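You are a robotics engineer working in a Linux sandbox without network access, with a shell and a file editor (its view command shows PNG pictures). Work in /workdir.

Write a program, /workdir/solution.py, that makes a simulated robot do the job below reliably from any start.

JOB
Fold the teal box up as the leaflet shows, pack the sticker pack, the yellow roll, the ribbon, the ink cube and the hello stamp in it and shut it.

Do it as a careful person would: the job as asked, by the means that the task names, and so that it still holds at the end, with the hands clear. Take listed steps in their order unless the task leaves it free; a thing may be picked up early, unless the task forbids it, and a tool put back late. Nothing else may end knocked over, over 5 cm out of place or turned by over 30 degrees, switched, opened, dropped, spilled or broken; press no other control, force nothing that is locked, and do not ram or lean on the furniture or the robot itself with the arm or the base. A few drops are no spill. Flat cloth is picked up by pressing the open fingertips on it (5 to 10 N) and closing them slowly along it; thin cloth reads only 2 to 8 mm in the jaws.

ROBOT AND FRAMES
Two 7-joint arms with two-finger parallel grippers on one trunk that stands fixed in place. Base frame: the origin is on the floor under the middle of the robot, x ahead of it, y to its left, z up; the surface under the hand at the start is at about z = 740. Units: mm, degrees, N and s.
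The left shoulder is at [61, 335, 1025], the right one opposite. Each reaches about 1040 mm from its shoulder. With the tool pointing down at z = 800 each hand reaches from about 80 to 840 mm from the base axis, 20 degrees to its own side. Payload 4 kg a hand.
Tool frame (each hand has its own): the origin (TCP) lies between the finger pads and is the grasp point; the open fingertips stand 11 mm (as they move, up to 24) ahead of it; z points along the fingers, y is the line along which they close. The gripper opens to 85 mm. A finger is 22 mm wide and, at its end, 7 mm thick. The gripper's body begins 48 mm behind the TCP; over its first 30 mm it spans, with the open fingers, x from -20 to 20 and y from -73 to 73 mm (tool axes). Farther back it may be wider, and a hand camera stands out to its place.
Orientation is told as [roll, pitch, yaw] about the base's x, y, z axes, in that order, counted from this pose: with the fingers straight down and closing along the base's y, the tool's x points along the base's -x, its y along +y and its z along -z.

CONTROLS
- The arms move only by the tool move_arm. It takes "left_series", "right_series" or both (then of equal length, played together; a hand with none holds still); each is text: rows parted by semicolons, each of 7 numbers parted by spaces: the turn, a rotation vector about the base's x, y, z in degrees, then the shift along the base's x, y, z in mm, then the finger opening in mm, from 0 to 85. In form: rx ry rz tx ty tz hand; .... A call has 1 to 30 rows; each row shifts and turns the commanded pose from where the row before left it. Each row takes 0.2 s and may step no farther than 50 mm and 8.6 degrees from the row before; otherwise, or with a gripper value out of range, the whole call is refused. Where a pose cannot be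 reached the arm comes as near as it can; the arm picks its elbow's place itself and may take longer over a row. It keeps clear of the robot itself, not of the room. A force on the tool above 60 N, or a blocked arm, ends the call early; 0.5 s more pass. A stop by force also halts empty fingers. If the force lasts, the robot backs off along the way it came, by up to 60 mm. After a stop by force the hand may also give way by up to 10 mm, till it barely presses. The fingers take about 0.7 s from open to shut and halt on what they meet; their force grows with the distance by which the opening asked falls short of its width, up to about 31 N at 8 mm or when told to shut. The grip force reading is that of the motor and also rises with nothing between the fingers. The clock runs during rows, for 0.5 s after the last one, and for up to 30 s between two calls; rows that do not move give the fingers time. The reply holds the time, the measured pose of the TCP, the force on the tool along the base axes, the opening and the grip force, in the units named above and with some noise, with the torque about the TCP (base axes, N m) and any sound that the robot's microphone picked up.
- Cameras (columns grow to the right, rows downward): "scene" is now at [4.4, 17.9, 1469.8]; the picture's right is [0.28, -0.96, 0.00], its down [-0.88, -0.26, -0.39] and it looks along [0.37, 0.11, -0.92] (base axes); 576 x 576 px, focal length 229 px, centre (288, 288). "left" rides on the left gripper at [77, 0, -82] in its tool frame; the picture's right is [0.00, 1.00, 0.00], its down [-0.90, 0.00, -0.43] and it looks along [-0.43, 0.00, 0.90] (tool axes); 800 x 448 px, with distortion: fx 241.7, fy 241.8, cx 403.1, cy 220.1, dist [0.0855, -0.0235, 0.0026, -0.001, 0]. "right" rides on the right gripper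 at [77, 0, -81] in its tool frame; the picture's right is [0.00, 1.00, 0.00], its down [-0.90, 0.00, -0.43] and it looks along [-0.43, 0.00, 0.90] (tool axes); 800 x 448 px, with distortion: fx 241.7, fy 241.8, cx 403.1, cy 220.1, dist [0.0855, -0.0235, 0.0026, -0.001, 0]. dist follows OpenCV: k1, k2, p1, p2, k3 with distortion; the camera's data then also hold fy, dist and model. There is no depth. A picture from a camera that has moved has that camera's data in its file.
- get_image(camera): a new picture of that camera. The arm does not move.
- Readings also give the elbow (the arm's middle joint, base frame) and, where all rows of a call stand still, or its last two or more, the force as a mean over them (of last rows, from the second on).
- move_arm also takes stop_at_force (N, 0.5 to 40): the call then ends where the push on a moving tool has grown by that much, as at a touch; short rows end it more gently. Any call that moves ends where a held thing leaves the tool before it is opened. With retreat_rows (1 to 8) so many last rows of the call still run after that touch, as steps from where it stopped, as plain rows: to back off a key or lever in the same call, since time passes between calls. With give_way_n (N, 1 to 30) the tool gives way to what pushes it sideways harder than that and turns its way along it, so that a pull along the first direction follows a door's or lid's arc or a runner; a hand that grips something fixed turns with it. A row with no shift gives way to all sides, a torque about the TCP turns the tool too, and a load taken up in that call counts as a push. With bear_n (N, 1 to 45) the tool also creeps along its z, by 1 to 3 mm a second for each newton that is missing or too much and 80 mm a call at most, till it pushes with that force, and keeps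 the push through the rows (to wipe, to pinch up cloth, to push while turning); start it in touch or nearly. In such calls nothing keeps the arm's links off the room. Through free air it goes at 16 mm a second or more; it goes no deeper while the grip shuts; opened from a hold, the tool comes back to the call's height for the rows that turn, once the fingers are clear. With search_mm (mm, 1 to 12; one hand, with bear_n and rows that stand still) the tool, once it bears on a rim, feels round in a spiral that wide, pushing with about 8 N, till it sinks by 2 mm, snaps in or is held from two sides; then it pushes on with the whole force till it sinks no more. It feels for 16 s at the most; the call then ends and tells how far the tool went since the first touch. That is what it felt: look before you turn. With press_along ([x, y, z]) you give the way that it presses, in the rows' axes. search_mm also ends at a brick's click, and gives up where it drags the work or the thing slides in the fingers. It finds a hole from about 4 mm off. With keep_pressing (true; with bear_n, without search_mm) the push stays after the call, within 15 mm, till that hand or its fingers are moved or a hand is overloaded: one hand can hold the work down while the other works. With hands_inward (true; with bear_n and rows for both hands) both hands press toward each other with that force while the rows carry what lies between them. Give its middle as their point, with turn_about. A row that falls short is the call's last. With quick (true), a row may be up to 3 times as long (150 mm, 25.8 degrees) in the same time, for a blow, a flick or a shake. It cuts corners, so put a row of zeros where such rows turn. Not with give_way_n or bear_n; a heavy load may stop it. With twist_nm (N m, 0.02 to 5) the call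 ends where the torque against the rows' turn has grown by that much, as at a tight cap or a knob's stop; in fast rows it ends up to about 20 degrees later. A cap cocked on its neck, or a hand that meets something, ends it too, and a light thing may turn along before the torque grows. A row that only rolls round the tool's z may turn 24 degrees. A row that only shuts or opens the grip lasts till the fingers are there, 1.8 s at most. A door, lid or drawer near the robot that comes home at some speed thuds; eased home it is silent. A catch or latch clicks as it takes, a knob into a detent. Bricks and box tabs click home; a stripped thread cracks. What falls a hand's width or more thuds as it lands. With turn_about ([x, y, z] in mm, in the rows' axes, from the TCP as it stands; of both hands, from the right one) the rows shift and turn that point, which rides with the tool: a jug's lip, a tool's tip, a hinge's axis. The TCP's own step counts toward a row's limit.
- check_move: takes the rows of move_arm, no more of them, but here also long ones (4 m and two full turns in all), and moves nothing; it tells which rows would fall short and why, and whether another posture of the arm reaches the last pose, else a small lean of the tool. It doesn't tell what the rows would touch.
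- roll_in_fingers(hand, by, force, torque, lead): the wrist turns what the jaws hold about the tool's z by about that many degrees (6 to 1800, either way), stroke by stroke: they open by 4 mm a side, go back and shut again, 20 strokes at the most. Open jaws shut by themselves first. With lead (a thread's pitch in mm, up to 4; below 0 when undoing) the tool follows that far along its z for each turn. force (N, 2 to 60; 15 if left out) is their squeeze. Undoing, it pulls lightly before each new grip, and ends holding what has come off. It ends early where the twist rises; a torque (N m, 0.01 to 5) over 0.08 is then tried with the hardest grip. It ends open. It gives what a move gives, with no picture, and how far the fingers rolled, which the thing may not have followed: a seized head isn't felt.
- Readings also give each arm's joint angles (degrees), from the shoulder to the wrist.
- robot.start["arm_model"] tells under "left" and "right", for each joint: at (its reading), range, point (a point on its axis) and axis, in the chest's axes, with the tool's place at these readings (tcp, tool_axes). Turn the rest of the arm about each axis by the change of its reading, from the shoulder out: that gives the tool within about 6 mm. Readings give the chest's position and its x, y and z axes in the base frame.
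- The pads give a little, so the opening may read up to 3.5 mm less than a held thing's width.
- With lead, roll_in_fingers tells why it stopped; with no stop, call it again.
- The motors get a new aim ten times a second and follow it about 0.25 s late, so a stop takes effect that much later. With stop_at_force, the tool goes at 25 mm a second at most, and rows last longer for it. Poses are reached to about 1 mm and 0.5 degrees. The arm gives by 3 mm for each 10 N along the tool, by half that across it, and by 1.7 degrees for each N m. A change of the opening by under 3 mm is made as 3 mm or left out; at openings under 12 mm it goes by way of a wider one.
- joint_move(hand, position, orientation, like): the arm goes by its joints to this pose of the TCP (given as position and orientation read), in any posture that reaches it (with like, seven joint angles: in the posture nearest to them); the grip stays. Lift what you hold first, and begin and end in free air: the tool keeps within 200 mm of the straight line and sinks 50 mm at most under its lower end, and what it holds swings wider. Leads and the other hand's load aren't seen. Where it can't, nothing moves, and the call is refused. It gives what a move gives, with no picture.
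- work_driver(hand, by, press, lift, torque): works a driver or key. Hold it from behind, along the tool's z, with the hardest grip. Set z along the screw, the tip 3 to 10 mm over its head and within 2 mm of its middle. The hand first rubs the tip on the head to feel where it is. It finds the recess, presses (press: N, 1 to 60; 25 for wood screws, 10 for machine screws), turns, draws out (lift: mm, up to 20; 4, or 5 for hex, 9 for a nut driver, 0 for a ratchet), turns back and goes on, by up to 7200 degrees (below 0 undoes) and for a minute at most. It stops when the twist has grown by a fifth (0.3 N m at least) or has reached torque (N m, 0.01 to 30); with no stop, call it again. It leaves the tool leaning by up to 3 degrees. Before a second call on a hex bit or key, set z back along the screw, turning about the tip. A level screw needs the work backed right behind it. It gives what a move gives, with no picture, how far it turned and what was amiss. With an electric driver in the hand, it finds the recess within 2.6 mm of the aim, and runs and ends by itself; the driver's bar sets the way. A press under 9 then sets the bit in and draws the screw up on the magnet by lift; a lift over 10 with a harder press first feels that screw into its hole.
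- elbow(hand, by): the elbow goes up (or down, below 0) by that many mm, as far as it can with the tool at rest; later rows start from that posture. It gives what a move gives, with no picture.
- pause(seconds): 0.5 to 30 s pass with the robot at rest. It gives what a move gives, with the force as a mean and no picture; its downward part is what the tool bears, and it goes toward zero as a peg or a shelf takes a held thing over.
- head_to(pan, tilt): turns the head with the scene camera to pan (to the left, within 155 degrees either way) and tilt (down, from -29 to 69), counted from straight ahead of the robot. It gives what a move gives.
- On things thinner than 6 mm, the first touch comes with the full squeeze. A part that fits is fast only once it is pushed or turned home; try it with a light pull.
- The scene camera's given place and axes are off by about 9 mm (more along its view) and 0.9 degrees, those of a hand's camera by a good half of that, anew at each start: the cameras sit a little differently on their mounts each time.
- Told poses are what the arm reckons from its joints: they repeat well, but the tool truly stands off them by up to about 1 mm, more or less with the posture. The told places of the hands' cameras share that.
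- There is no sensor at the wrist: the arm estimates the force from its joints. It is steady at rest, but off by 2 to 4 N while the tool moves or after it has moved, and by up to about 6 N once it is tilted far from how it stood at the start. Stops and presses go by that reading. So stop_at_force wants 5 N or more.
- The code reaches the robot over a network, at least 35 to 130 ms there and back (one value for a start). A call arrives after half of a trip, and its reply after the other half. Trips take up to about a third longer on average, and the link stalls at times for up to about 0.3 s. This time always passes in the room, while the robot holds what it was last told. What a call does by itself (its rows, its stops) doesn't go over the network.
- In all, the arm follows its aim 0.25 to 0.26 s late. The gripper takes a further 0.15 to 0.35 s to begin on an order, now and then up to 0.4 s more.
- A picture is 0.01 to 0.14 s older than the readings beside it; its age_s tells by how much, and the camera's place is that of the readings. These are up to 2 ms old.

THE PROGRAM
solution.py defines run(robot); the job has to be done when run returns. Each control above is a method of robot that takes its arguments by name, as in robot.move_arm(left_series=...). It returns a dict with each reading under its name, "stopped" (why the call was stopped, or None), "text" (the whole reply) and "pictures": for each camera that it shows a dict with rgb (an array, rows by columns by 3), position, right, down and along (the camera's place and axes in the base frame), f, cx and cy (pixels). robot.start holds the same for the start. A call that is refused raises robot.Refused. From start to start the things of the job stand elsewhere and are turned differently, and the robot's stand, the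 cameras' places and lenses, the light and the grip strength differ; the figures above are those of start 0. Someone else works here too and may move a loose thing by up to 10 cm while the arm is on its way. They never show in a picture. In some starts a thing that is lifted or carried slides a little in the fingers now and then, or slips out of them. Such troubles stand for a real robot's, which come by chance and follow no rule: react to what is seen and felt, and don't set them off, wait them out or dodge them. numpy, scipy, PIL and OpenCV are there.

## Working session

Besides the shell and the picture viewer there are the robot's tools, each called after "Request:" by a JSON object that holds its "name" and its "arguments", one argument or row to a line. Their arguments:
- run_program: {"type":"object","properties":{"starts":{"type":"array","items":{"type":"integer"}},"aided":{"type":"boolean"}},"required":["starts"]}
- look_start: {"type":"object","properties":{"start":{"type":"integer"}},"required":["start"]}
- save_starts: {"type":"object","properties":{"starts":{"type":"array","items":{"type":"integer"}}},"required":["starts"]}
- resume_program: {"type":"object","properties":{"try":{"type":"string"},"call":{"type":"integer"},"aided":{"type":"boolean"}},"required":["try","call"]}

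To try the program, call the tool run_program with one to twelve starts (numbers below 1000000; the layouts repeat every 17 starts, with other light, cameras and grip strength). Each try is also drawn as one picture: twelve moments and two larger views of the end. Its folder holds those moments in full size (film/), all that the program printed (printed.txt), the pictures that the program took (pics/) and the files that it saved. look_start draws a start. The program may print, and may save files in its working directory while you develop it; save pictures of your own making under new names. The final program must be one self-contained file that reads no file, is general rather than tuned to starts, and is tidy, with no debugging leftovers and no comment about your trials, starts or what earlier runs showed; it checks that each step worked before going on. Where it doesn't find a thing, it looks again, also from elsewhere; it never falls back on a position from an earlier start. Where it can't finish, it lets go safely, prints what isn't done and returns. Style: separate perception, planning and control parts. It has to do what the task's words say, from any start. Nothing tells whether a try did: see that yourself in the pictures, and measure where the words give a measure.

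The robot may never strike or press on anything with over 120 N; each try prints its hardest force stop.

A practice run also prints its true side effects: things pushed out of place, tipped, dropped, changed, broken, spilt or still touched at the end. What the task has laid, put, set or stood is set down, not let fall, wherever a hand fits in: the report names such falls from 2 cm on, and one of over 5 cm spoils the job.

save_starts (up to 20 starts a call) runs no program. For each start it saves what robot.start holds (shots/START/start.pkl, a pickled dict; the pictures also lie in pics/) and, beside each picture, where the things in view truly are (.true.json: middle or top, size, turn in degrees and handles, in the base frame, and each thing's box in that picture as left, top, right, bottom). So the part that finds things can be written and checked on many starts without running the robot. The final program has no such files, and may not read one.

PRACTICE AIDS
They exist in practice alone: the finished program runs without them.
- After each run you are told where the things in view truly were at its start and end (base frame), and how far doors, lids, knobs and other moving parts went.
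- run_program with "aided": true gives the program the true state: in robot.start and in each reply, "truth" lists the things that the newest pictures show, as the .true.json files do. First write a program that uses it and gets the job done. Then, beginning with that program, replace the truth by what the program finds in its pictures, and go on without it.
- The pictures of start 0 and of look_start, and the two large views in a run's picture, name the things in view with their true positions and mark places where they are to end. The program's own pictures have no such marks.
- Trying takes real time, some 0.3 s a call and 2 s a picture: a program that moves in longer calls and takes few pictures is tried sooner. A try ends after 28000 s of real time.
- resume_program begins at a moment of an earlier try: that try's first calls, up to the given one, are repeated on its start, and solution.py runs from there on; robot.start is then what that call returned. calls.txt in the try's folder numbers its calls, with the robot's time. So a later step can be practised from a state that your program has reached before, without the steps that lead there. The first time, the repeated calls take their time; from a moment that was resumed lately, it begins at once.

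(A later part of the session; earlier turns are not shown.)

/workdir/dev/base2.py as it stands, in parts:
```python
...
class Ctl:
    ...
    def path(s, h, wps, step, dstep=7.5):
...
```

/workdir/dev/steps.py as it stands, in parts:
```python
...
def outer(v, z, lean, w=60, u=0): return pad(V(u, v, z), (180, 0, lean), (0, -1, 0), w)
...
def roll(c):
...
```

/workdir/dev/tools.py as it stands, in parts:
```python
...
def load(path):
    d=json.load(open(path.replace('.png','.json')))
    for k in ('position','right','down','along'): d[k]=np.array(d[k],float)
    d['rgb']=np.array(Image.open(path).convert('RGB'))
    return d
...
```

```bash
cd /workdir; cat dev/geo.py; cat dev/tools.py; cat mont.py last.sh; cat /tmp/g.py; ls runs/042_start3 runs/042_start3/pics; cat runs/042_start3/printed.txt; cat shots/3/pics/000_scene.true.json | head -150
```

```text
"""Offline clearance model: gripper and box as point clouds."""
import numpy as np, math, cv2
from scipy.spatial import cKDTree
from scipy.spatial.transform import Rotation as Rot
def tip_ahead(w):
    y = 37.0-(85-w)/2
    return math.sqrt(57.5**2-y*y)-33
def boxpts(lo, hi, s):
    ax = [np.linspace(a, b, max(2, int(math.ceil((b-a)/s))+1)) for a, b in zip(lo, hi)]
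    G = np.stack(np.meshgrid(*ax, indexing='ij'), -1).reshape(-1, 3)
    on = np.zeros(len(G), bool)
    for k in range(3): on |= np.isclose(G[:, k], lo[k]) | np.isclose(G[:, k], hi[k])
    return G[on]
_c = {}
def gripper(w):
    w = round(w)
    if w in _c: return _c[w]
    t = tip_ahead(w); h = w/2; P = []
    for s in (1, -1):
        m = np.array([1, s, 1])
        P.append(boxpts((-11, h, t-37.5), (11, h+7, t), 1.5)*m)
        P.append(boxpts((-7.5, h+7, t-37.5), (7.5, h+13.5, t-6), 2)*m)
        kn = 63+15*w/85
        for b in np.arange(37.5-t, 105, 3):
            out = np.interp(b, [37.5-t, 46-t, 72-27*w/85, 105], [h+13.5, h+28, kn, kn-15+15*w/85])
            inn = np.interp(b, [37.5-t, 48, 49], [h, h*0.6, 0])
            x = 14 if b < 35 else 19
            P.append(boxpts((-x, inn, -b-0.1), (x, out, -b), 3)*m)
    for b in np.arange(70, 360, 4):
        r = 40 if b < 140 else 47
        a = np.linspace(0, 2*np.pi, 60)
        P.append(np.stack([r*np.cos(a), r*np.sin(a), -b+0*a], 1))
    P.append(boxpts((-57, -22, -127), (-35, 22, -87), 4))
    P.append(boxpts((35, -22, -125), (105, 22, -78), 4))
    P.append(boxpts((35, -55, -185), (90, 55, -140), 4))
    _c[w] = np.vstack(P)
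    return _c[w]
def gpts(p, R, w): return gripper(w) @ np.asarray(R).T + np.asarray(p)
def rotm(a, d): return Rot.from_rotvec(np.array(a, float)*d, degrees=True).as_matrix()
def panels():
    P = {'base': (None, None, None, [(-86,-81),(86,-81),(86,81),(-86,81)])}
    for n, s in (('far', 1), ('near', -1)):
        P[n] = ('base', (86*s, 0), (0, -s, 0), [(86*s,-79),(131*s,-79),(131*s,77.5),(86*s,77.5)])
        P[n+'F'] = (n, (0, 77.5), (1, 0, 0), [(89*s,77.5),(129*s,77.5),(129*s,122),(115*s,136),(89*s,136)])
        P[n+'B'] = (n, (0, -79), (-1, 0, 0), [(89*s,-79),(129*s,-79),(129*s,-118),(117*s,-130),(89*s,-130)])
    P['front'] = ('base', (0, 81), (1, 0, 0), [(-85,81),(85,81),(85,126.5),(-85,126.5)])
    P['top'] = ('front', (0, 126.5), (1, 0, 0), [(-83,126.5),(83,126.5),(83,133.5),(-83,133.5)])
    P['inner'] = ('top', (0, 133.5), (1, 0, 0), [(-82,133.5),(82,133.5),(82,175),(-82,175)])
    P['back'] = ('base', (0, -81), (-1, 0, 0), [(-85,-81),(85,-81),(85,-126),(-85,-126)])
    P['lid'] = ('back', (0, -126), (-1, 0, 0), [(-81,-126),(81,-126),(81,-277),(-81,-277)])
    P['flap'] = ('lid', (0, -277), (-1, 0, 0), [(-77,-277),(77,-277),(65,-316),(-65,-316)])
    for n, s in (('farW', 1), ('nearW', -1)):
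        P[n] = ('lid', (81*s, 0), (0, -s, 0), [(81*s,-133),(105*s,-140),(119*s,-160),(119*s,-260),(81*s,-272)])
    return P
PAN = panels()
def fk(ang):
    T = {}
    for n, (par, pt, ax, poly) in PAN.items():
        if par is None: T[n] = (np.eye(3), np.zeros(3)); continue
        R = rotm(ax, ang.get(n, 0)); c = np.array([*pt, 1.5]); Rp, tp = T[par]
        T[n] = (Rp @ R, Rp @ (c-R @ c)+tp)
    return T
_p = {}
def ppts(n):
    if n not in _p:
        poly = np.array(PAN[n][3], np.float32); lo, hi = poly.min(0), poly.max(0)
        G = np.stack(np.meshgrid(np.arange(lo[0], hi[0]+.1, 1.5), np.arange(lo[1], hi[1]+.1, 1.5)), -1).reshape(-1, 2)
        G = G[[cv2.pointPolygonTest(poly, (float(a), float(b)), False) >= 0 for a, b in G]]
        _p[n] = cKDTree(np.c_[G, np.full(len(G), 1.5)])
    return _p[n]
def clear_box(pose, ang, lim=25):
    G = gpts(*pose); out = {}
    for n, (R, t) in fk(ang).items():
        d = ppts(n).query((G-t) @ R, distance_upper_bound=lim+2)[0].min()-1.5
        if d < lim: out[n] = round(float(d), 1)
    if G[:, 2].min() < lim: out['table'] = round(float(G[:, 2].min()), 1)
    return out
def clear_hands(a, b): return round(float(cKDTree(gpts(*a)).query(gpts(*b))[0].min()), 1)
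def draw(poses, ang, sc=1.5):
    """views: from the robot (v left, z up), from above, from the front wall side"""
    ims = []
    for ax, (x0, x1), (y0, y1) in (((lambda P: (-P[:,1], P[:,2])), (-230, 330), (-20, 330)), ((lambda P: (-P[:,1], P[:,0])), (-230, 330), (-175, 175)), ((lambda P: (P[:,0], P[:,2])), (-280, 280), (-20, 330))):
        im = np.full((int((y1-y0)*sc), int((x1-x0)*sc), 3), 255, np.uint8)
        def px(P):
            x, y = ax(P); return np.stack([(x-x0)*sc, (y1-y)*sc], 1).astype(np.int32)
        for pose, col in zip(poses, ((200,60,60), (60,60,200), (200,150,0), (120,120,120))):
            q = px(gpts(*pose)); ok = (q >= 0).all(1) & (q[:,0] < im.shape[1]) & (q[:,1] < im.shape[0]); im[q[ok,1], q[ok,0]] = col
        for n, (R, t) in fk(ang).items():
            P = np.array([(*p, 1.5) for p in PAN[n][3]]) @ R.T+t
            cv2.polylines(im, [px(P)], True, (0,130,120), 2)
        cv2.rectangle(im, (0,0), (im.shape[1]-1, im.shape[0]-1), (0,0,0))
        ims.append(im)
    return np.hstack(ims)
def lidframe(pose, back):
    """a pose given in the frame of the flat lid -> the base's frame"""
    R = rotm((-1,0,0), back); c = np.array([0,-81,1.5])
    return (R @ (pose[0]-c)+c, R @ pose[1], pose[2])
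import json, numpy as np, cv2
from PIL import Image
def load(path):
    d=json.load(open(path.replace('.png','.json')))
    for k in ('position','right','down','along'): d[k]=np.array(d[k],float)
    d['rgb']=np.array(Image.open(path).convert('RGB'))
    return d
def project(c,P):
    P=np.asarray(P,float)-c['position']
    z=P@c['along']; x=P@c['right']/z; y=P@c['down']/z
    if 'dist' in c:
        k1,k2,p1,p2,k3=c['dist']; r2=x*x+y*y
        rad=1+k1*r2+k2*r2*r2+k3*r2**3
        xd=x*rad+2*p1*x*y+p2*(r2+2*x*x); yd=y*rad+p1*(r2+2*y*y)+2*p2*x*y
        bad=(r2>3.6)
        x,y=np.where(bad,99,xd),np.where(bad,99,yd)
    u=c['cx']+c['f']*x; v=c['cy']+c.get('fy',c['f'])*y
    return np.stack([np.where(z>1,u,-1e4),np.where(z>1,v,-1e4)],-1)
def ortho(c,origin,ax,ay,nx,ny,res):
    i,j=np.meshgrid(np.arange(nx),np.arange(ny))
    P=np.array(origin)+i[...,None]*res*np.array(ax)+j[...,None]*res*np.array(ay)
    uv=project(c,P).astype(np.float32)
    return cv2.remap(c['rgb'],uv[...,0],uv[...,1],cv2.INTER_CUBIC)
#!/usr/bin/env python3
"""mont.py [run-prefix|last] cols scale names... -> pics/m.png"""
import sys, glob
from PIL import Image, ImageDraw
run = sorted(glob.glob('/workdir/runs/*/'))[-1] if sys.argv[1]=='last' else glob.glob('/workdir/runs/'+sys.argv[1]+'*/')[0]
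cols=int(sys.argv[2]); sc=float(sys.argv[3]); names=sys.argv[4:]
fs=sorted(f for f in glob.glob(run+'pics/*.png') if not f.split('/')[-1].startswith('000'))
if names:
    sel=[]
    for n in names:
        if ':' in n:
            a,b=n.split(':'); sel+=fs[int(a) if a else None:int(b) if b else None]
        else: sel+=[f for f in fs if n in f.split('/')[-1]]
    fs=sel
w,h=int(800*sc),int(448*sc)
W=Image.new('RGB',(w*cols,h*((len(fs)+cols-1)//cols)))
for i,f in enumerate(fs):
    im=Image.open(f).convert('RGB')
    if 'scene' in f: im=im.crop((128,130,528,354))
    im=im.resize((w,h),Image.LANCZOS); ImageDraw.Draw(im).text((4,4),f.split('/')[-1][:-4],fill=(255,255,0))
    W.paste(im,((i%cols)*w,(i//cols)*h))
W.save('/workdir/pics/m.png'); print(run,[f.split('/')[-1] for f in fs])
#!/bin/bash
d=$(ls -d /workdir/runs/*/ | sort | tail -1); echo $d; cut -c1-${1:-330} $d/printed.txt; ls $d/pics | grep png | tr '\n' ' '
import sys; sys.path.insert(0,'dev')
exec(open('dev/base2.py').read()); exec(open('dev/steps.py').read()); exec(open('dev/job.py').read())
import geo
def P(x): return (x[0], axes(x[1]), x[2])
A=dict(far=89,near=89,farF=90,nearF=90,farB=90,nearB=90,front=90,top=85,inner=95,farW=95,nearW=95,flap=55)
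ims=[]
for b,a,r,lean,f,L in ((40,0,146,38,55,rim_at(0)),(65,0,140,38,55,rim_at(0)),(90,0,110,40,55,rim_at(0)),(90,25,85,40,55,rim_at(0)),(90,50,80,38,55,rim_at(0)),(90,70,80,28,55,flap_at(70,55)),(90,72,80,27,102,flap_at(72,102)),(90,78,80,22,100,flap_at(78,100,22)),(90,90,80,8,90,flap_at(50,55))):
    A.update(back=b,lid=a,flap=f); R=pusher(b,a,r,lean)
    rear=R[0]+axes(R[1])@V(0,-np.sign(axes(R[1])[1,1])*42.5,tip_ahead(85))
    print(b,a,'R',geo.clear_box(P(R),A,8),'L',geo.clear_box(P(L),A,8),geo.clear_hands(P(R),P(L)),rear.round(1))
    ims.append(geo.draw([P(L),P(R)],A,1.0)[:,:560])
cv2.imwrite('pics/m.png',np.vstack([np.hstack(ims[i:i+3]) for i in (0,3,6)]))
runs/042_start3:
calls.txt
film
film.png
pics
printed.txt
solution.py

runs/042_start3/pics:
000_left.json
000_left.png
000_right.json
000_right.png
000_scene.json
000_scene.png
002_left.json
002_left.png
003_right.json
003_right.png
006_left.json
006_left.png
007_right.json
007_right.png
009_left.json
009_left.png
010_right.json
010_right.png
013_right.json
013_right.png
014_scene.json
014_scene.png
025_right.json
025_right.png
LOOK #2 6s  box=471,-214,741/-165/0
LOOK #3 8s  box=471,-214,741/-165/0
LOOK #5 14s  box=471,-214,741/-165/0
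LOOK #6 15s  box=471,-214,741/-165/0
LOOK #8 21s  box=471,-214,741/-165/0
LOOK #9 23s  box=471,-214,741/-165/0
LOOK #12 30s  box=471,-214,741/-165/0
press #15 t=18.7 r p [  1.2 -49.3  13.2] F [-6.6  0.1 27. ] w 85.7 lag [ -1.2  -0.7 -12.7]
drag #17 t=21.8 r p [  8.7 -47.8  11.2] F [ 5.8  2.5 19.9] w 88.0 lag [ -8.7  -2.2 -10.7]
  ! 18 stopped in row 4 (right hand): the held thing left the tool; the commanded pose is now the measured one []
after stop #18 t=23.0 l p [-51.1 291.5 200.5] F [0.7 0.6 1.1] w 0.0 lag [0. 0. 0.]
after stop #18 t=23.0 r p [  0.2 -49.1  26.4] F [0.3 0.  0.3] w 85.3 lag [0. 0. 0.]
LOOK #21 48s  box=455,-238,741/-168/0 Nbe=0.7
wanted 455 -254.0 real 48.39667987823486 Fri Dec 25 11:58:53 2026
{"time_s": 0.0, "things": [{"name": "teal box", "centre": [471.0, -214.0, 741.0], "size": [173.0, 163.0, 3.0], "yaw": -165.0, "tilt": 0, "foot_top_z": [740.0, 743.0], "box": [311, 262, 385, 324]}, {"name": "sticker pack", "centre": [488.0, 25.0, 748.0], "size": [70.0, 50.0, 16.0], "yaw": -169.0, "tilt": 0, "foot_top_z": [740.0, 756.0], "box": [256, 277, 278, 302]}, {"name": "teal box inside", "top": [471.0, -215.0, 743.0], "size": [146.0, 126.0], "yaw": -165.0}, {"name": "yellow roll", "centre": [493.0, 201.0, 751.0], "size": [47.0, 47.0, 22.0], "yaw": -1.0, "tilt": 0, "foot_top_z": [740.0, 762.0], "box": [198, 281, 216, 299]}, {"name": "ribbon", "centre": [436.0, 119.0, 749.0], "size": [42.0, 42.0, 18.0], "yaw": 14.0, "tilt": 0, "foot_top_z": [740.0, 758.0], "box": [227, 298, 242, 314]}, {"name": "ink cube", "centre": [354.0, 125.0, 749.0], "size": [33.0, 33.0, 19.0], "yaw": -91.0, "tilt": 0, "foot_top_z": [740.0, 759.0], "box": [224, 325, 238, 339]}, {"name": "hello stamp", "centre": [602.0, 125.0, 750.0], "size": [50.0, 30.0, 20.0], "yaw": -156.0, "tilt": 0,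 "foot_top_z": [740.0, 760.0], "box": [227, 251, 242, 268]}, {"name": "black thumb nut", "centre": [550.0, 400.0, 867.0], "size": [30.0, 29.0, 14.0], "yaw": -90.0, "tilt": 0, "foot_top_z": [860.0, 874.0], "box": [118, 248, 132, 260]}, {"name": "white drive gear", "centre": [550.0, 400.0, 853.0], "size": [36.0, 34.0, 12.0], "yaw": -90.0, "tilt": 0, "foot_top_z": [847.0, 859.0], "box": [120, 251, 135, 263]}, {"name": "orange collar", "centre": [550.0, 400.0, 841.0], "size": [25.0, 24.0, 12.0], "yaw": -90.0, "tilt": 0, "foot_top_z": [835.0, 847.0]}, {"name": "ball bearing", "centre": [550.0, 400.0, 829.0], "size": [22.0, 21.0, 11.0], "yaw": -90.0, "tilt": 0, "foot_top_z": [824.0, 835.0]}, {"name": "brass sleeve", "centre": [550.0, 400.0, 815.0], "size": [16.0, 15.0, 18.0], "yaw": -90.0, "tilt": 0, "foot_top_z": [806.0, 824.0]}, {"name": "green guide wheel", "centre": [550.0, 400.0, 801.0], "size": [40.0, 38.0, 10.0], "yaw": -90.0, "tilt": 0, "foot_top_z": [796.0, 806.0], "box": [128, 261, 144, 275]}, {"name": "new roller", "centre": [500.0, 280.0, 754.0], "size": [30.0, 29.0, 28.0], "yaw": -90.0, "tilt": 0, "foot_top_z": [740.0, 768.0], "box": [174, 282, 187, 296]}, {"name": "worn roller", "centre": [550.0, 400.0, 782.0], "size": [30.0, 29.0, 28.0], "yaw": -90.0, "tilt": 0, "foot_top_z": [768.0, 796.0], "box": [135, 269, 146, 279]}, {"name": "teal box front wall", "centre": [443.0, -113.0, 741.0], "moves": "turns", "axis": [0.97, 0.26, 0.0], "pivot": [449.0, -135.0, 741.0], "now": -0.0, "shut_open": [90.0, 0.0], "box": [297, 275, 333, 329]}]}
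```

View /workdir/shots/3/pics/000_scene.png

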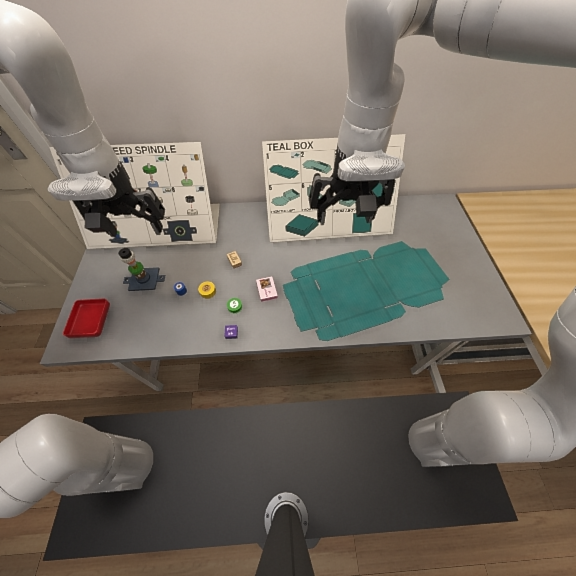

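```bash
cd /workdir; ./mont.py 042_start3 2 1.0 0:6
```

```text
/workdir/runs/042_start3/ ['002_left.png', '003_right.png', '006_left.png', '007_right.png', '009_left.png', '010_right.png']
```

View /workdir/pics/m.png

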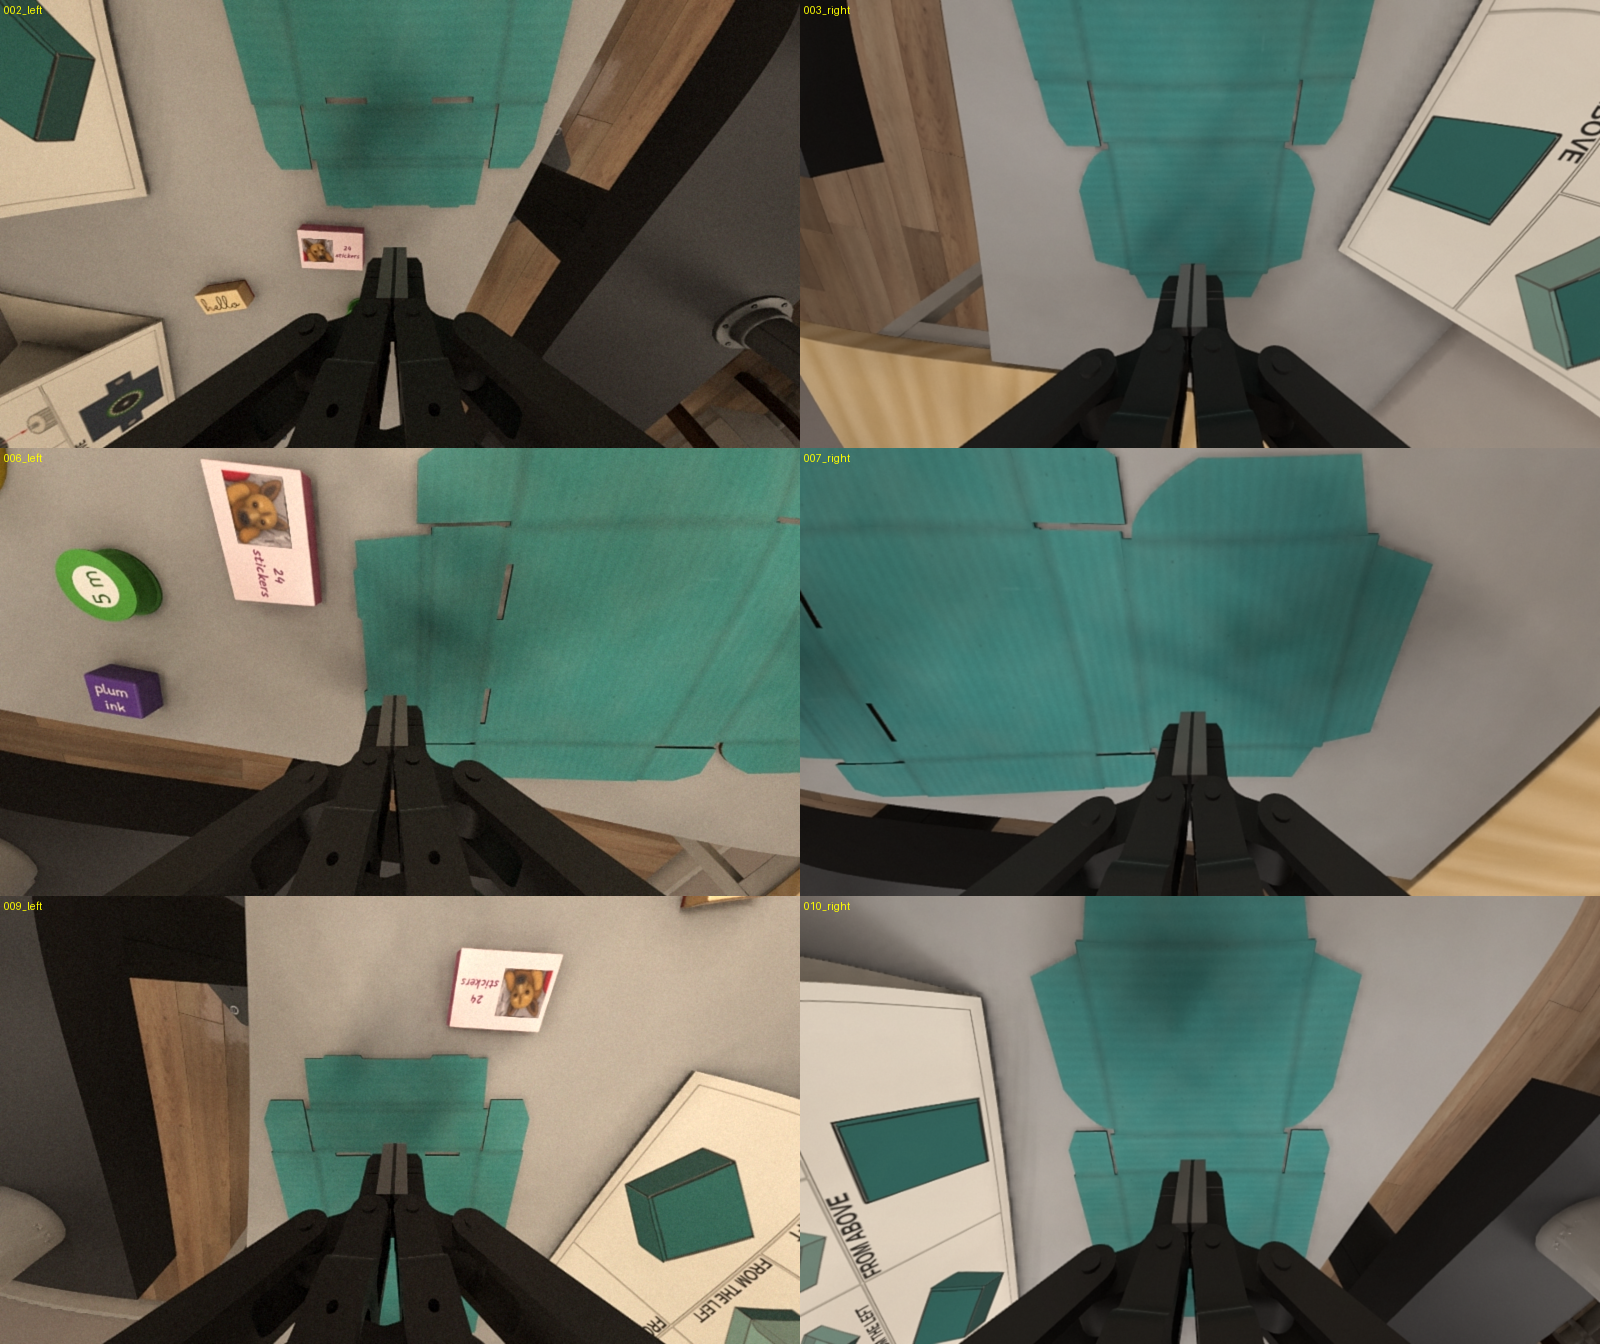

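```bash
mkdir -p /workdir/src; cd /workdir; cat > src/p0_model.py <<'EOF'
"""Folds the teal mailer box, packs five things in it and shuts it.

Lengths are in mm, angles in degrees, forces in N.  The box frame has its origin on the table
under the middle of the box's base; v points to the front wall, u to the far side and z up.
"""
import itertools
import math
import re
from collections import namedtuple

import cv2
import numpy as np
from scipy.spatial.transform import Rotation

LEFT, RIGHT = 'left', 'right'
HANDS = (LEFT, RIGHT)


class Trouble(Exception):
    """A step did not work and cannot be put right."""


def vec(*values):
    return np.array(values, float)


def sind(angle):
    return math.sin(math.radians(angle))


def cosd(angle):
    return math.cos(math.radians(angle))


def wrap(angle, period=360):
    return (angle + period / 2) % period - period / 2


def rotation(vector):
    """The matrix of a rotation vector in degrees."""
    return cv2.Rodrigues(np.radians(np.asarray(vector, float)))[0]


def about_z(angle):
    return rotation((0, 0, angle))


def other(hand):
    return LEFT if hand == RIGHT else RIGHT


# ======================================================================================
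# The box
# ======================================================================================

CARD = 3.0
Panel = namedtuple('Panel', 'parent point axis outline')


def _panels():
    """Each panel of the flat blank: its hinge on its parent and its convex outline."""
    def span(half, v0, v1):
        return [(-half, v0), (half, v0), (half, v1), (-half, v1)]

    panels = {
        'base': Panel(None, None, None, span(86, -81, 81)),
        'front': Panel('base', (0, 81), (1, 0, 0), span(85, 81, 126.5)),
        'rim': Panel('front', (0, 126.5), (1, 0, 0), span(83, 126.5, 133.5)),
        'inner': Panel('rim', (0, 133.5), (1, 0, 0), span(82, 133.5, 175)),
        'back': Panel('base', (0, -81), (-1, 0, 0), span(85, -126, -81)),
        'lid': Panel('back', (0, -126), (-1, 0, 0), span(81, -277, -126)),
        'flap': Panel('lid', (0, -277), (-1, 0, 0), [(-65, -316), (65, -316), (77, -277), (-77, -277)]),
    }
    for side, s in (('far', 1), ('near', -1)):
        def mirrored(*outline):
            return [(s * u, v) for u, v in outline][::s]

        panels[side + ' side'] = Panel('base', (86 * s, 0), (0, -s, 0), mirrored(
            (86, -79), (131, -79), (131, 77.5), (86, 77.5)))
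        panels[side + ' front ear'] = Panel(side + ' side', (0, 77.5), (1, 0, 0), mirrored(
            (89, 77.5), (129, 77.5), (129, 122), (115, 136), (89, 136)))
        panels[side + ' back ear'] = Panel(side + ' side', (0, -79), (-1, 0, 0), mirrored(
            (89, -130), (117, -130), (129, -118), (129, -79), (89, -79)))
        panels[side + ' wing'] = Panel('lid', (81 * s, 0), (0, -s, 0), mirrored(
            (81, -272), (119, -260), (119, -170), (105, -143), (81, -133)))
    return panels


PANELS = _panels()


class Box:
    """Where the box stands on the table and how far each of its creases is folded."""

    def __init__(self, x, y, z, yaw, angles=None):
        self.x, self.y, self.z, self.yaw = x, y, z, yaw
        self.angles = dict(angles or {})

    @property
    def origin(self):
        return vec(self.x, self.y, self.z)

    def moved(self, x, y, yaw):
        return Box(x, y, self.z, yaw, self.angles)

    def folded(self, angles):
        return Box(self.x, self.y, self.z, self.yaw, {**self.angles, **angles})

    def angle(self, name):
        return self.angles.get(name, 0.0)

    def to_base(self, points):
        return np.asarray(points, float) @ about_z(self.yaw).T + self.origin

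    def from_base(self, points):
        return (np.asarray(points, float) - self.origin) @ about_z(self.yaw)

    def frames(self):
        """For each panel, the turn and shift that take it from the flat blank to its place."""
        frames = {}
        for name, panel in PANELS.items():
            if panel.parent is None:
                frames[name] = about_z(self.yaw), self.origin
                continue
            turn, shift = frames[panel.parent]
            fold = rotation(vec(*panel.axis) * self.angle(name))
            point = vec(*panel.point, CARD / 2)
            frames[name] = turn @ fold, turn @ (point - fold @ point) + shift
        return frames
EOF
cat > src/p1_perception.py <<'EOF'


# ======================================================================================
# Perception
# ======================================================================================

class View:
    """A picture with its camera.  `mount` corrects the told place: a turn, then a shift."""

    def __init__(self, camera, picture, mount=None):
        self.camera = camera
        self.rgb = np.asarray(picture['rgb'], np.float32)
        self.told_position = vec(*picture['position'])
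        axes = np.array([picture['right'], picture['down'], picture['along']], float).T
        self.told_axes = Rotation.from_matrix(axes).as_matrix()
        self.focal = vec(picture['f'], picture.get('fy') or picture['f'])
        self.centre = vec(picture['cx'], picture['cy'])
        dist = picture.get('dist')
        self.dist = np.zeros(5) if dist is None else vec(*dist)
        self.set_mount(np.zeros(6) if mount is None else mount)

    def set_mount(self, mount):
        self.axes = self.told_axes @ rotation(mount[:3])
        self.position = self.told_position + self.told_axes @ mount[3:6]

    def project(self, points):
        """Pixels of points; those out of the lens's field land far outside the picture."""
        local = (np.asarray(points, float) - self.position) @ self.axes
        depth = np.maximum(local[..., 2], 1e-3)
        x, y = local[..., 0] / depth, local[..., 1] / depth
        r2 = np.minimum(x * x + y * y, 3.6)
        k1, k2, p1, p2, k3 = self.dist
        radial = 1 + r2 * (k1 + r2 * (k2 + r2 * k3))
        bent = np.stack([x * radial + 2 * p1 * x * y + p2 * (r2 + 2 * x * x),
                         y * radial + 2 * p2 * x * y + p1 * (r2 + 2 * y * y)], -1)
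        return np.where(r2[..., None] < 3.6, self.centre + self.focal * bent, -1e4)

    def rays(self, pixels):
        matrix = np.array([[self.focal[0], 0, self.centre[0]], [0, self.focal[1], self.centre[1]], [0, 0, 1]])
        flat = cv2.undistortPoints(np.asarray(pixels, float).reshape(-1, 1, 2), matrix, self.dist)[:, 0]
        return np.c_[flat, np.ones(len(flat))] @ self.axes.T

    def on_plane(self, pixels, z):
        rays = self.rays(pixels)
        return self.position + rays * ((z - self.position[2]) / np.minimum(rays[:, 2], -1e-3))[:, None]

    def shows(self, pixels, margin=2):
        size = vec(*self.rgb.shape[1::-1])
        return ((pixels >= margin) & (pixels <= size - 1 - margin)).all(-1)

    def colours(self, pixels):
        pixels = np.asarray(pixels, np.float32)
        grid = pixels.reshape(-1, pixels.shape[-2], 2)
        found = cv2.remap(self.rgb, grid[..., 0], grid[..., 1], cv2.INTER_LINEAR)
        return found.reshape(*pixels.shape[:-1], 3)

    def top_down(self, corner, size, z, step):
        """The plane at height z as a picture whose rows run along x and columns along y."""
        x, y = np.meshgrid(*(c + np.arange(0, s, step) for c, s in zip(corner, size)), indexing='ij')
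        return self.colours(self.project(np.stack([x, y, np.full_like(x, z)], -1)))


def is_teal(rgb):
    r, g, b = np.moveaxis(rgb, -1, 0)
    return (g - r > 0.14 * (g + r) + 3) & (b > 0.62 * g) & (b < 1.3 * g)


def is_black(rgb):
    return rgb.max(-1) < 48


def _outline_samples(step=4.0):
    """Points along each panel's outline: panel, place, outward direction, whether it is cut."""
    rows = []
    for index, (name, panel) in enumerate(PANELS.items()):
        corners = np.array(panel.outline, float)
        for a, b in zip(corners, np.roll(corners, -1, 0)):
            length = np.linalg.norm(b - a)
            along = (b - a) / length
            out = vec(along[1], -along[0])
            for s in np.arange(3, length - 2, step):
                beyond = a + s * along + 0.5 * out
                cut = not any(cv2.pointPolygonTest(np.float32(p.outline), tuple(beyond), False) >= 0
                              for p in PANELS.values())
                rows.append((index, *(a + s * along), *out, cut))
    rows = np.array(rows)
    flat = np.zeros((len(rows), 1))
    return rows[:, 0].astype(int), np.c_[rows[:, 1:3], flat], np.c_[rows[:, 3:5], flat], rows[:, 5] > 0


EDGE_PANEL, EDGE_PLACE, EDGE_OUT, EDGE_CUT = _outline_samples()


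def stacked_frames(box):
    frames = box.frames().values()
    return np.array([f[0] for f in frames]), np.array([f[1] for f in frames])


def placed(frames, panels, points):
    """Points of the flat blank at their places on the folded box."""
    return np.einsum('nij,nj->ni', frames[0][panels], points) + frames[1][panels]


def first_hits(frames, eye, points):
    """For the rays from eye through points: the share of the way at which they first meet card."""
    nearest = np.full(len(points), np.inf)
    for panel, turn, shift in zip(PANELS.values(), *frames):
        start, rays = (eye - shift) @ turn, (points - eye) @ turn
        corners = np.array(panel.outline, float)
        sides = np.roll(corners, -1, 0) - corners
        for face in (0, CARD):
            share = (face - start[2]) / np.where(np.abs(rays[:, 2]) < 1e-9, 1e-9, rays[:, 2])
            offset = (start[:2] + rays[:, :2] * share[:, None])[:, None] - corners
            inside = (sides[:, 0] * offset[..., 1] - sides[:, 1] * offset[..., 0] >= 0).all(1)
            nearest = np.where(inside & (share > 0), np.minimum(nearest, share), nearest)
    return nearest


Edges = namedtuple('Edges', 'view panels places pixels normals')


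def expected_edges(view, box):
    """The places where the view should show a teal face end at a cut or against the room."""
    frames = stacked_frames(box)
    turns = frames[0][EDGE_PANEL]
    sight = view.position - placed(frames, EDGE_PANEL, EDGE_PLACE + vec(0, 0, CARD / 2))
    distance = np.linalg.norm(sight, axis=1)
    sight = np.einsum('nij,ni->nj', turns, sight) / distance[:, None]
    places = EDGE_PLACE + np.outer(sight[:, 2] > 0, vec(0, 0, CARD))
    points = placed(frames, EDGE_PANEL, places)
    pixels = view.project(points)
    along = np.cross(vec(0, 0, 1), EDGE_OUT)
    tangents = view.project(placed(frames, EDGE_PANEL, places + along)) - pixels
    outward = view.project(placed(frames, EDGE_PANEL, places + EDGE_OUT)) - pixels
    normals = tangents[:, ::-1] * vec(1, -1) / np.maximum(np.linalg.norm(tangents, axis=1), 1e-9)[:, None]
    normals *= np.sign((normals * outward).sum(1))[:, None]
    keep = view.shows(pixels, 5) & (np.abs(sight[:, 2]) > 0.12)
    keep &= (1 - first_hits(frames, view.position, points)) * distance < 2
    index = np.flatnonzero(keep)
    if len(index):
        beside = view.position + view.rays(pixels[index] + 3 * normals[index])
        open_air = np.isinf(first_hits(frames, view.position, beside))
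        cut_width = CARD * (sight * EDGE_OUT).sum(1)[index] * view.focal[0] / distance[index]
        index = index[open_air | (EDGE_CUT[index] & (cut_width > 1.5))]
    return Edges(view, EDGE_PANEL[index], places[index], pixels[index], normals[index])


def seen_edges(edges, reach):
    """The edges moved, by up to `reach` pixels, to where teal does end in the picture."""
    if not len(edges.pixels):
        return edges
    offsets = np.arange(-reach - 7, reach + 7.1, 0.5)
    pixels = edges.pixels[:, None] + offsets[:, None] * edges.normals[:, None]
    rgb = edges.view.colours(pixels)
    level = cv2.GaussianBlur(rgb[..., 1] - rgb[..., 0], (5, 1), 1.0)

    def shifted(values, by):
        return np.roll(values, -by, 1)

    drop = shifted(level, -2) - shifted(level, 2)
    teal, black = is_teal(rgb), is_black(rgb)
    good = (drop >= shifted(drop, -1)) & (drop > shifted(drop, 1)) & (np.abs(offsets) <= reach)
    good &= shifted(teal, -4) & shifted(teal, -7) & edges.view.shows(pixels, 4)
    good &= np.minimum(shifted(level, 3), shifted(level, 5)) < 0.35 * shifted(level, -5)
    good &= (drop > 0.35 * shifted(level, -5)) & ~(shifted(black, 8) & shifted(black, 13))
    best = np.where(good, np.abs(offsets), np.inf).argmin(1)
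    rows = np.flatnonzero(good.any(1))
    before, peak, after = (drop[rows, best[rows] + k] for k in (-1, 0, 1))
    offset = offsets[best[rows]] + 0.25 * (after - before) / np.maximum(2 * peak - before - after, 1e-6)
    return Edges(edges.view, edges.panels[rows], edges.places[rows],
                 edges.pixels[rows] + offset[:, None] * edges.normals[rows], edges.normals[rows])


def edge_misses(found, box):
    frames = stacked_frames(box)
    return np.concatenate([((e.view.project(placed(frames, e.panels, e.places)) - e.pixels) * e.normals).sum(1)
                           for e in found])


def robust_step(misses, values, start, spreads, scale):
    """One Gauss-Newton step on misses(values), held near `start` by the spreads."""
    now = misses(values)
    slopes = np.array([(misses(values + 0.02 * unit) - now) / 0.02 for unit in np.eye(len(values))]).T
    weights = 1 / (1 + (now / scale) ** 2) ** 2 / (2 * scale) ** 2
    normal = slopes.T @ (slopes * weights[:, None]) + np.diag(spreads ** -2.0)
    return values - np.linalg.solve(normal, slopes.T @ (weights * now) + (values - start) / spreads ** 2)


def fit_edges(views, build, spreads, reaches):
    """The values, about zero, for which the box build(values) best matches the views' edges."""
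    values = start = np.zeros(len(spreads))
    for reach in reaches:
        box = build(values)
        found = [seen_edges(expected_edges(view, box), reach) for view in views]
        for _ in range(2):
            values = robust_step(lambda v: edge_misses(found, build(v)), values, start,
                                 vec(*spreads), max(0.6, reach / 3))
    return values


def calibrate(views, box):
    """The mounts of the views' cameras and the place of the flat blank, fitted together."""
    cameras = sorted({view.camera for view in views})

    def mounts(values):
        return {camera: values[4 + 6 * i:10 + 6 * i] for i, camera in enumerate(cameras)}

    def build(values):
        for view in views:
            view.set_mount(mounts(values)[view.camera])
        return Box(box.x + values[0], box.y + values[1], box.z + values[2], box.yaw + values[3])

    spreads = [20, 20, 0.5, 4]
    for camera in cameras:
        spreads += [1, 1, 1, 8, 8, 12] if camera == 'scene' else [0.7, 0.7, 0.7, 4, 4, 5]
    values = fit_edges(views, build, spreads, (24, 18, 12, 8, 5, 3, 2, 2))
    return build(values), mounts(values)
EOF
cat > dev/lib.py <<'EOF'
import json, glob, os, sys, time, pickle
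from PIL import Image
for _f in sorted(glob.glob('/workdir/src/p*.py')):
    exec(compile(open(_f).read(), _f, 'exec'))
np.set_printoptions(suppress=True, precision=2, linewidth=200)
def pic(path):
    d = json.load(open(path.replace('.png', '.json'))); d['rgb'] = np.array(Image.open(path).convert('RGB')); return d
def view(path, mounts={}):
    cam = path[:-4].split('_')[-1]
    return View(cam, pic(path), mounts.get(cam))
def truth(n):
    out = {}
    for cam in ('left', 'right', 'scene'):
        for t in json.load(open('/workdir/shots/%d/pics/000_%s.true.json' % (n, cam)))['things']: out[t['name']] = t
    return out
def true_box(n):
    t = truth(n % 17)['teal box']; return Box(t['centre'][0], t['centre'][1], 740, t['yaw'] % 360-180)
def overlay(v, box, sc=1, reach=4):
    im = cv2.resize(v.rgb.astype(np.uint8), None, fx=sc, fy=sc, interpolation=cv2.INTER_CUBIC)
    e = expected_edges(v, box); s = seen_edges(e, reach)
    for P, col in ((e.pixels, (255,0,0)), (s.pixels, (255,255,0))):
        for p in P: cv2.circle(im, tuple(int(round(((x+.5)*sc-.5)*16)) for x in p), 12, col, -1, cv2.LINE_AA, 4)
    return im
def save(ims, cols, name='m'):
    h = max(i.shape[0] for i in ims); w = max(i.shape[1] for i in ims)
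    W = np.zeros((h*((len(ims)+cols-1)//cols), w*cols, 3), np.uint8)
    for k, i in enumerate(ims): W[k//cols*h:k//cols*h+i.shape[0], k%cols*w:k%cols*w+i.shape[1]] = np.clip(i, 0, 255)
    Image.fromarray(W).save('/workdir/pics/%s.png' % name)
EOF
cat > /tmp/c.py <<'EOF'
exec(open('/workdir/dev/lib.py').read())
for n in (3,4,6,8):
    fs = sorted(glob.glob('/workdir/runs/042_start%d/pics/*.png' % n))
    fs = [f for f in fs if 0 < int(f.split('/')[-1][:3]) <= 10]
    vs = [view(f) for f in fs]; b0 = true_box(n); t = time.time()
    b, m = calibrate(vs, b0)
    found = [seen_edges(expected_edges(v, b), 3) for v in vs]; r = edge_misses(found, b)
    print(n, vec(b.x-b0.x, b.y-b0.y, b.z-740, b.yaw-b0.yaw), m, len(r), np.median(np.abs(r)), r.mean(), time.time()-t)
    if n == 3: save([overlay(v, b) for v in vs], 2)
EOF
python3 /tmp/c.py; cat runs/042_start3/pics/002_left.json
```

```text
3 [-0.32  0.73  0.15  0.28] {'left': array([-0.04,  0.22, -0.07,  3.52,  2.09,  4.73]), 'right': array([ 0.2 ,  0.38,  0.3 ,  3.87, -2.99, 11.14])} 1102 0.3369200080633148 -0.04107297959526449 1.9985978603363037
4 [ 0.08  1.26 -0.03  0.5 ] {'left': array([ 0.51, -0.  ,  0.18,  3.93, -1.31, -4.87]), 'right': array([-0.38, -0.34,  0.25, -3.99, -0.44, -0.27])} 921 0.5194374639541066 -0.11918294930143683 2.6164801120758057
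6 [-0.43  0.88  0.08  0.08] {'left': array([-0.12,  0.32,  0.53, -0.18,  3.43,  0.7 ]), 'right': array([ 0.1 ,  0.01,  0.1 ,  1.17, -3.48,  8.43])} 989 0.4209969043731545 -0.0656251768388582 1.8354461193084717
8 [ 0.2   0.7  -0.07 -0.28] {'left': array([-0.57,  0.13,  0.58,  4.17,  5.49,  0.67]), 'right': array([-0.66,  0.29, -0.13, -1.29, -2.21, -6.21])} 859 0.48991191666570405 -0.19030641004824198 2.164933204650879
{"position": [452.3, -144.1, 991.7], "right": [-0.9665, -0.2567, -0.0007], "down": [-0.2315, 0.8707, 0.4339], "along": [-0.1108, 0.4195, -0.901], "f": 241.7, "cx": 403.1, "cy": 220.1, "fy": 241.8, "dist": [0.0855, -0.0235, 0.0026, -0.001, 0], "model": "radial", "age_s": 0.092}
```

View /workdir/pics/m.png

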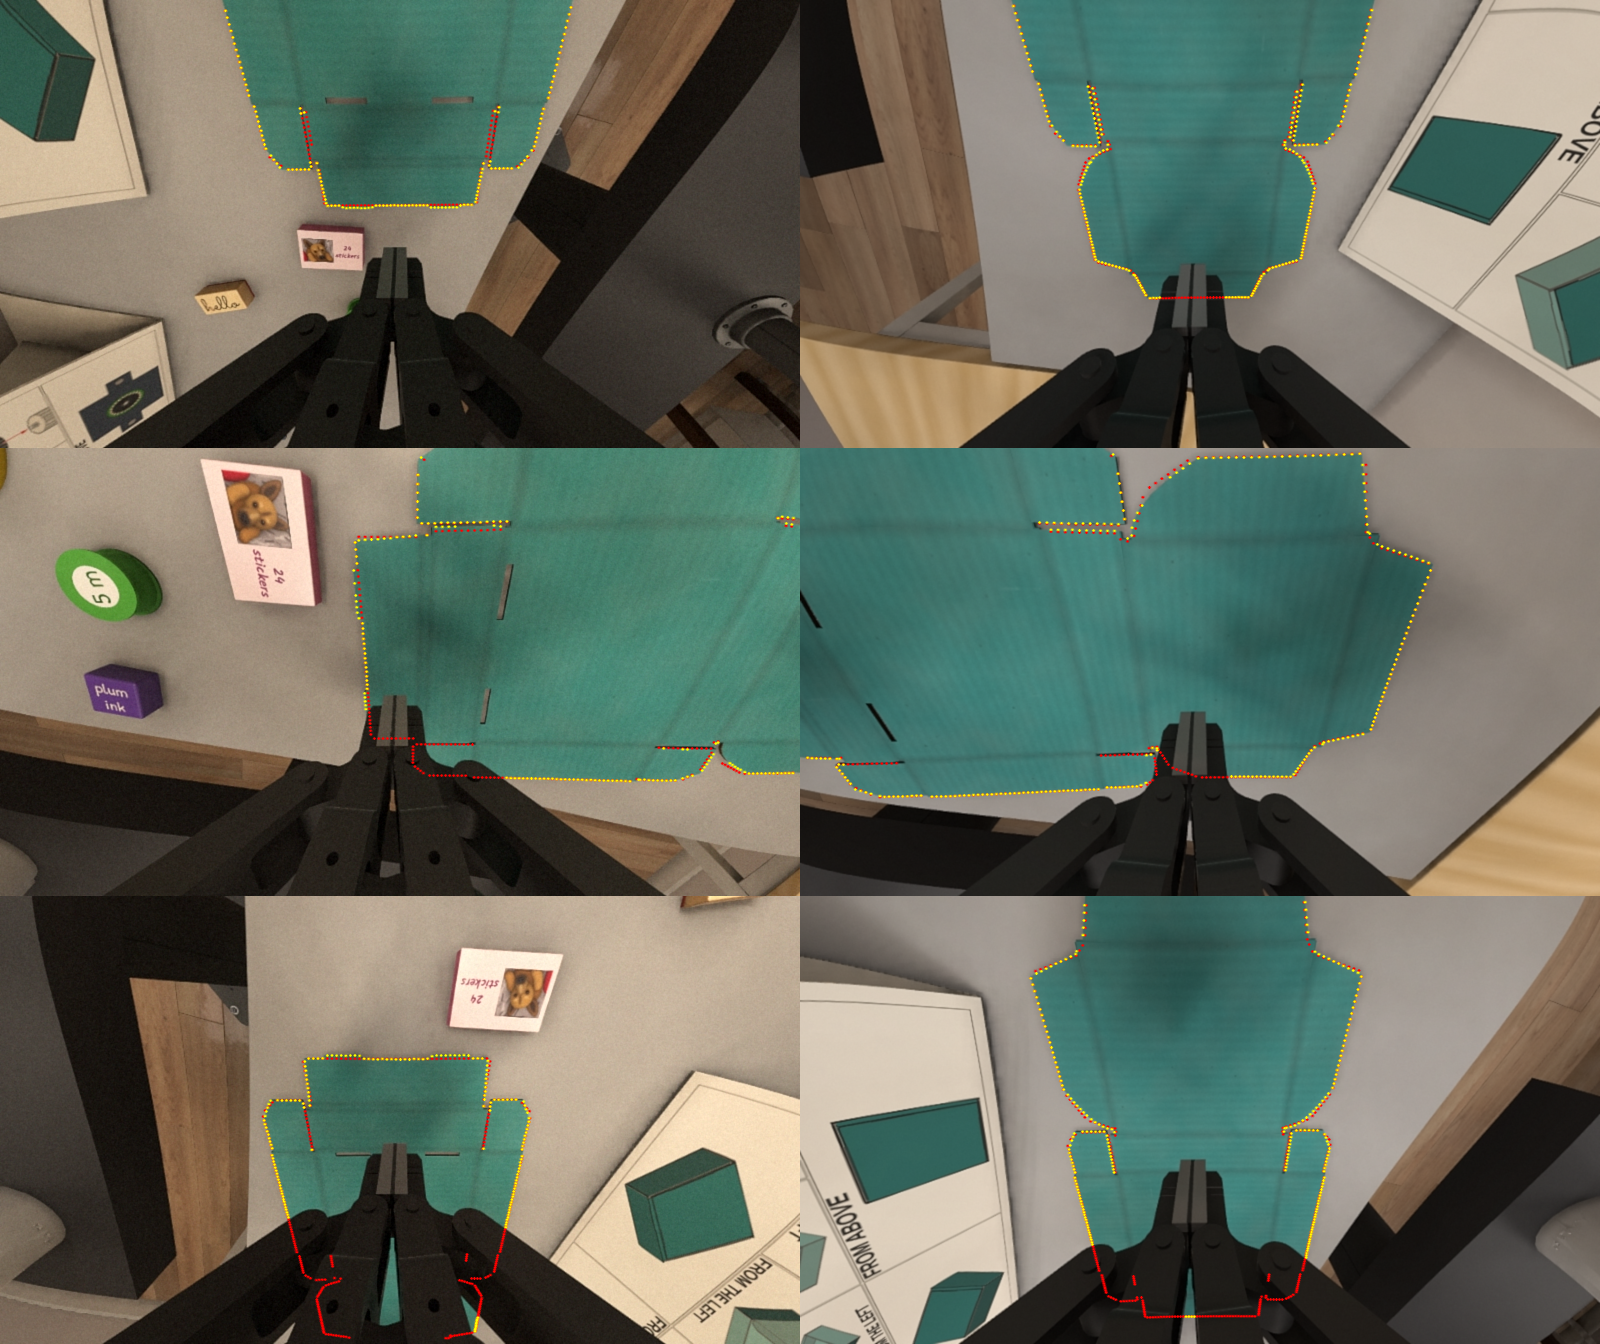

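```bash
cd /workdir; cat > /tmp/c2.py <<'EOF'
exec(open('/workdir/dev/lib.py').read())
acc = None
S = 4
us = np.arange(50, 140, 1/S); vs_ = np.arange(-325, 185, 1/S)
stack = []; wts = []
for n in (3,4,6,8):
    fs = sorted(glob.glob('/workdir/runs/042_start%d/pics/*.png' % n))
    fs = [f for f in fs if 0 < int(f.split('/')[-1][:3]) <= 10]
    vs = [view(f) for f in fs]; b, m = calibrate(vs, true_box(n))
    for v in vs:
        for s in (1, -1):
            U, W = np.meshgrid(us*s, vs_, indexing='ij')
            P = b.to_base(np.stack([U, W, U*0+3], -1)); px = v.project(P); c = v.colours(px)
            d = np.linalg.norm(P-v.position, axis=-1)
            grip = px[..., 1] > 240+np.maximum(0, np.abs(px[..., 0]-395)-40)*0.55
            w = v.shows(px, 4)*~grip*(200/d)**8
            t = c[..., 1]-c[..., 0]; lv = cv2.dilate(t, np.ones((41, 41))); 
            stack.append(np.clip((t+8)/(np.maximum(lv, 30)+8), 0, 1)*w); wts.append(w)
M = np.sum(stack, 0)/np.maximum(np.sum(wts, 0), 1e-9)
np.save('/tmp/M.npy', M)
im = np.dstack([M*255]*3).astype(np.uint8).copy()
for p in PANELS.values():
    q = np.array([((v+325)*S, (u-50)*S) for u, v in p.outline]); cv2.polylines(im, [np.int32(q)], True, (255,0,0), 1)
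for v in range(-320, 181, 20): cv2.putText(im, str(v), ((v+325)*S-10, 355), 0, .4, (255,255,0)); cv2.line(im, ((v+325)*S, 335), ((v+325)*S, 342), (255,255,0))
save([im[:, :1020], im[:, 1020:]], 1)
def cross(prof, xs):
    i = np.flatnonzero((prof[:-1]-.47)*(prof[1:]-.47) < 0); return np.round(xs[i]+(xs[1]-xs[0])*(.47-prof[i])/(prof[i+1]-prof[i]), 1)
for v in (-314,-305,-290,-282,-279,-275,-273,-268,-262,-255,-220,-185,-178,-172,-165,-158,-150,-145,-140,-136,-133,-131,-128,-125,-120,-115,-110,-100,-83,-75,0,75,82,100,115,120,125,128,131,134,140,160,173):
    print('v', v, cross(M[:, int((v+325)*S)], vs_*0+0 if 0 else us))
for u in (52,60,66,70,78,80,83,86,92,100,110,116,120,126,130): print('u', u, cross(M[int((u-50)*S)], vs_))
EOF
python3 /tmp/c2.py
```

```text
v -314 [66.1]
v -305 [69.]
v -290 [73.7]
v -282 [76.3]
v -279 [82.]
v -275 [82.8]
v -273 [83.2]
v -268 [94.7]
v -262 [109.7]
v -255 [118.7]
v -220 [118.6]
v -185 [118.5]
v -178 [118.5]
v -172 [117.7]
v -165 [114.1]
v -158 [110.4]
v -150 [105.1]
v -145 [101.1]
v -140 [96.4]
v -136 [90.7]
v -133 [82.5]
v -131 [82.2 91.2 93. ]
v -128 [ 84.9  89.4 120.4]
v -125 [ 86.   89.4 122. ]
v -120 [ 86.   89.4 124.6]
v -115 [ 86.   89.4 127.2]
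v -110 [ 86.   89.4 129.2]
v -100 [ 86.   89.3 129.2]
v -83 [ 86.1  89.2 129. ]
v -75 [130.9]
v 0 [128.1]
v 75 [ 65.3 130.8]
v 82 [ 86.1  89.  128.4]
v 100 [ 87.4  88.9 128.5]
v 115 [ 87.4  89.  128.5]
v 120 [ 87.3  89.  126.8]
v 125 [ 87.3  89.  124.4]
v 128 [ 83.3  89.1 122.9]
v 131 [ 82.9  89.1 121.4]
v 134 [ 82.8  89.1 119.8]
v 140 [82.5]
v 160 [81.1]
v 173 [80.2]
u 52 [-316.1   72.5   76.9  178.3]
u 60 [-316.1   72.5   76.9  178.3]
u 66 [-314.2  175.5]
u 70 [-301.5  175.5]
u 78 [-280.1  175.4]
u 80 [-279.9  174.2]
u 83 [-273.4 -133.6 -128.5  130.3]
u 86 [-271.3 -134.4 -122.3 -113.7 -113.2 -108.9 -106.8 -105.2 -100.2  -98.6  -83.2  126.7]
u 92 [-269.  -136.9 -131.1  136.1]
u 100 [-266.  -143.8 -131.   136.2]
u 110 [-261.9 -157.4 -130.9  136.2]
u 116 [-259.5 -169.  -130.9  136.2]
u 120 [-128.7  133.5]
u 126 [-117.2  121.8]
u 130 [-79.7 -26.4   0.4  78.3]
```

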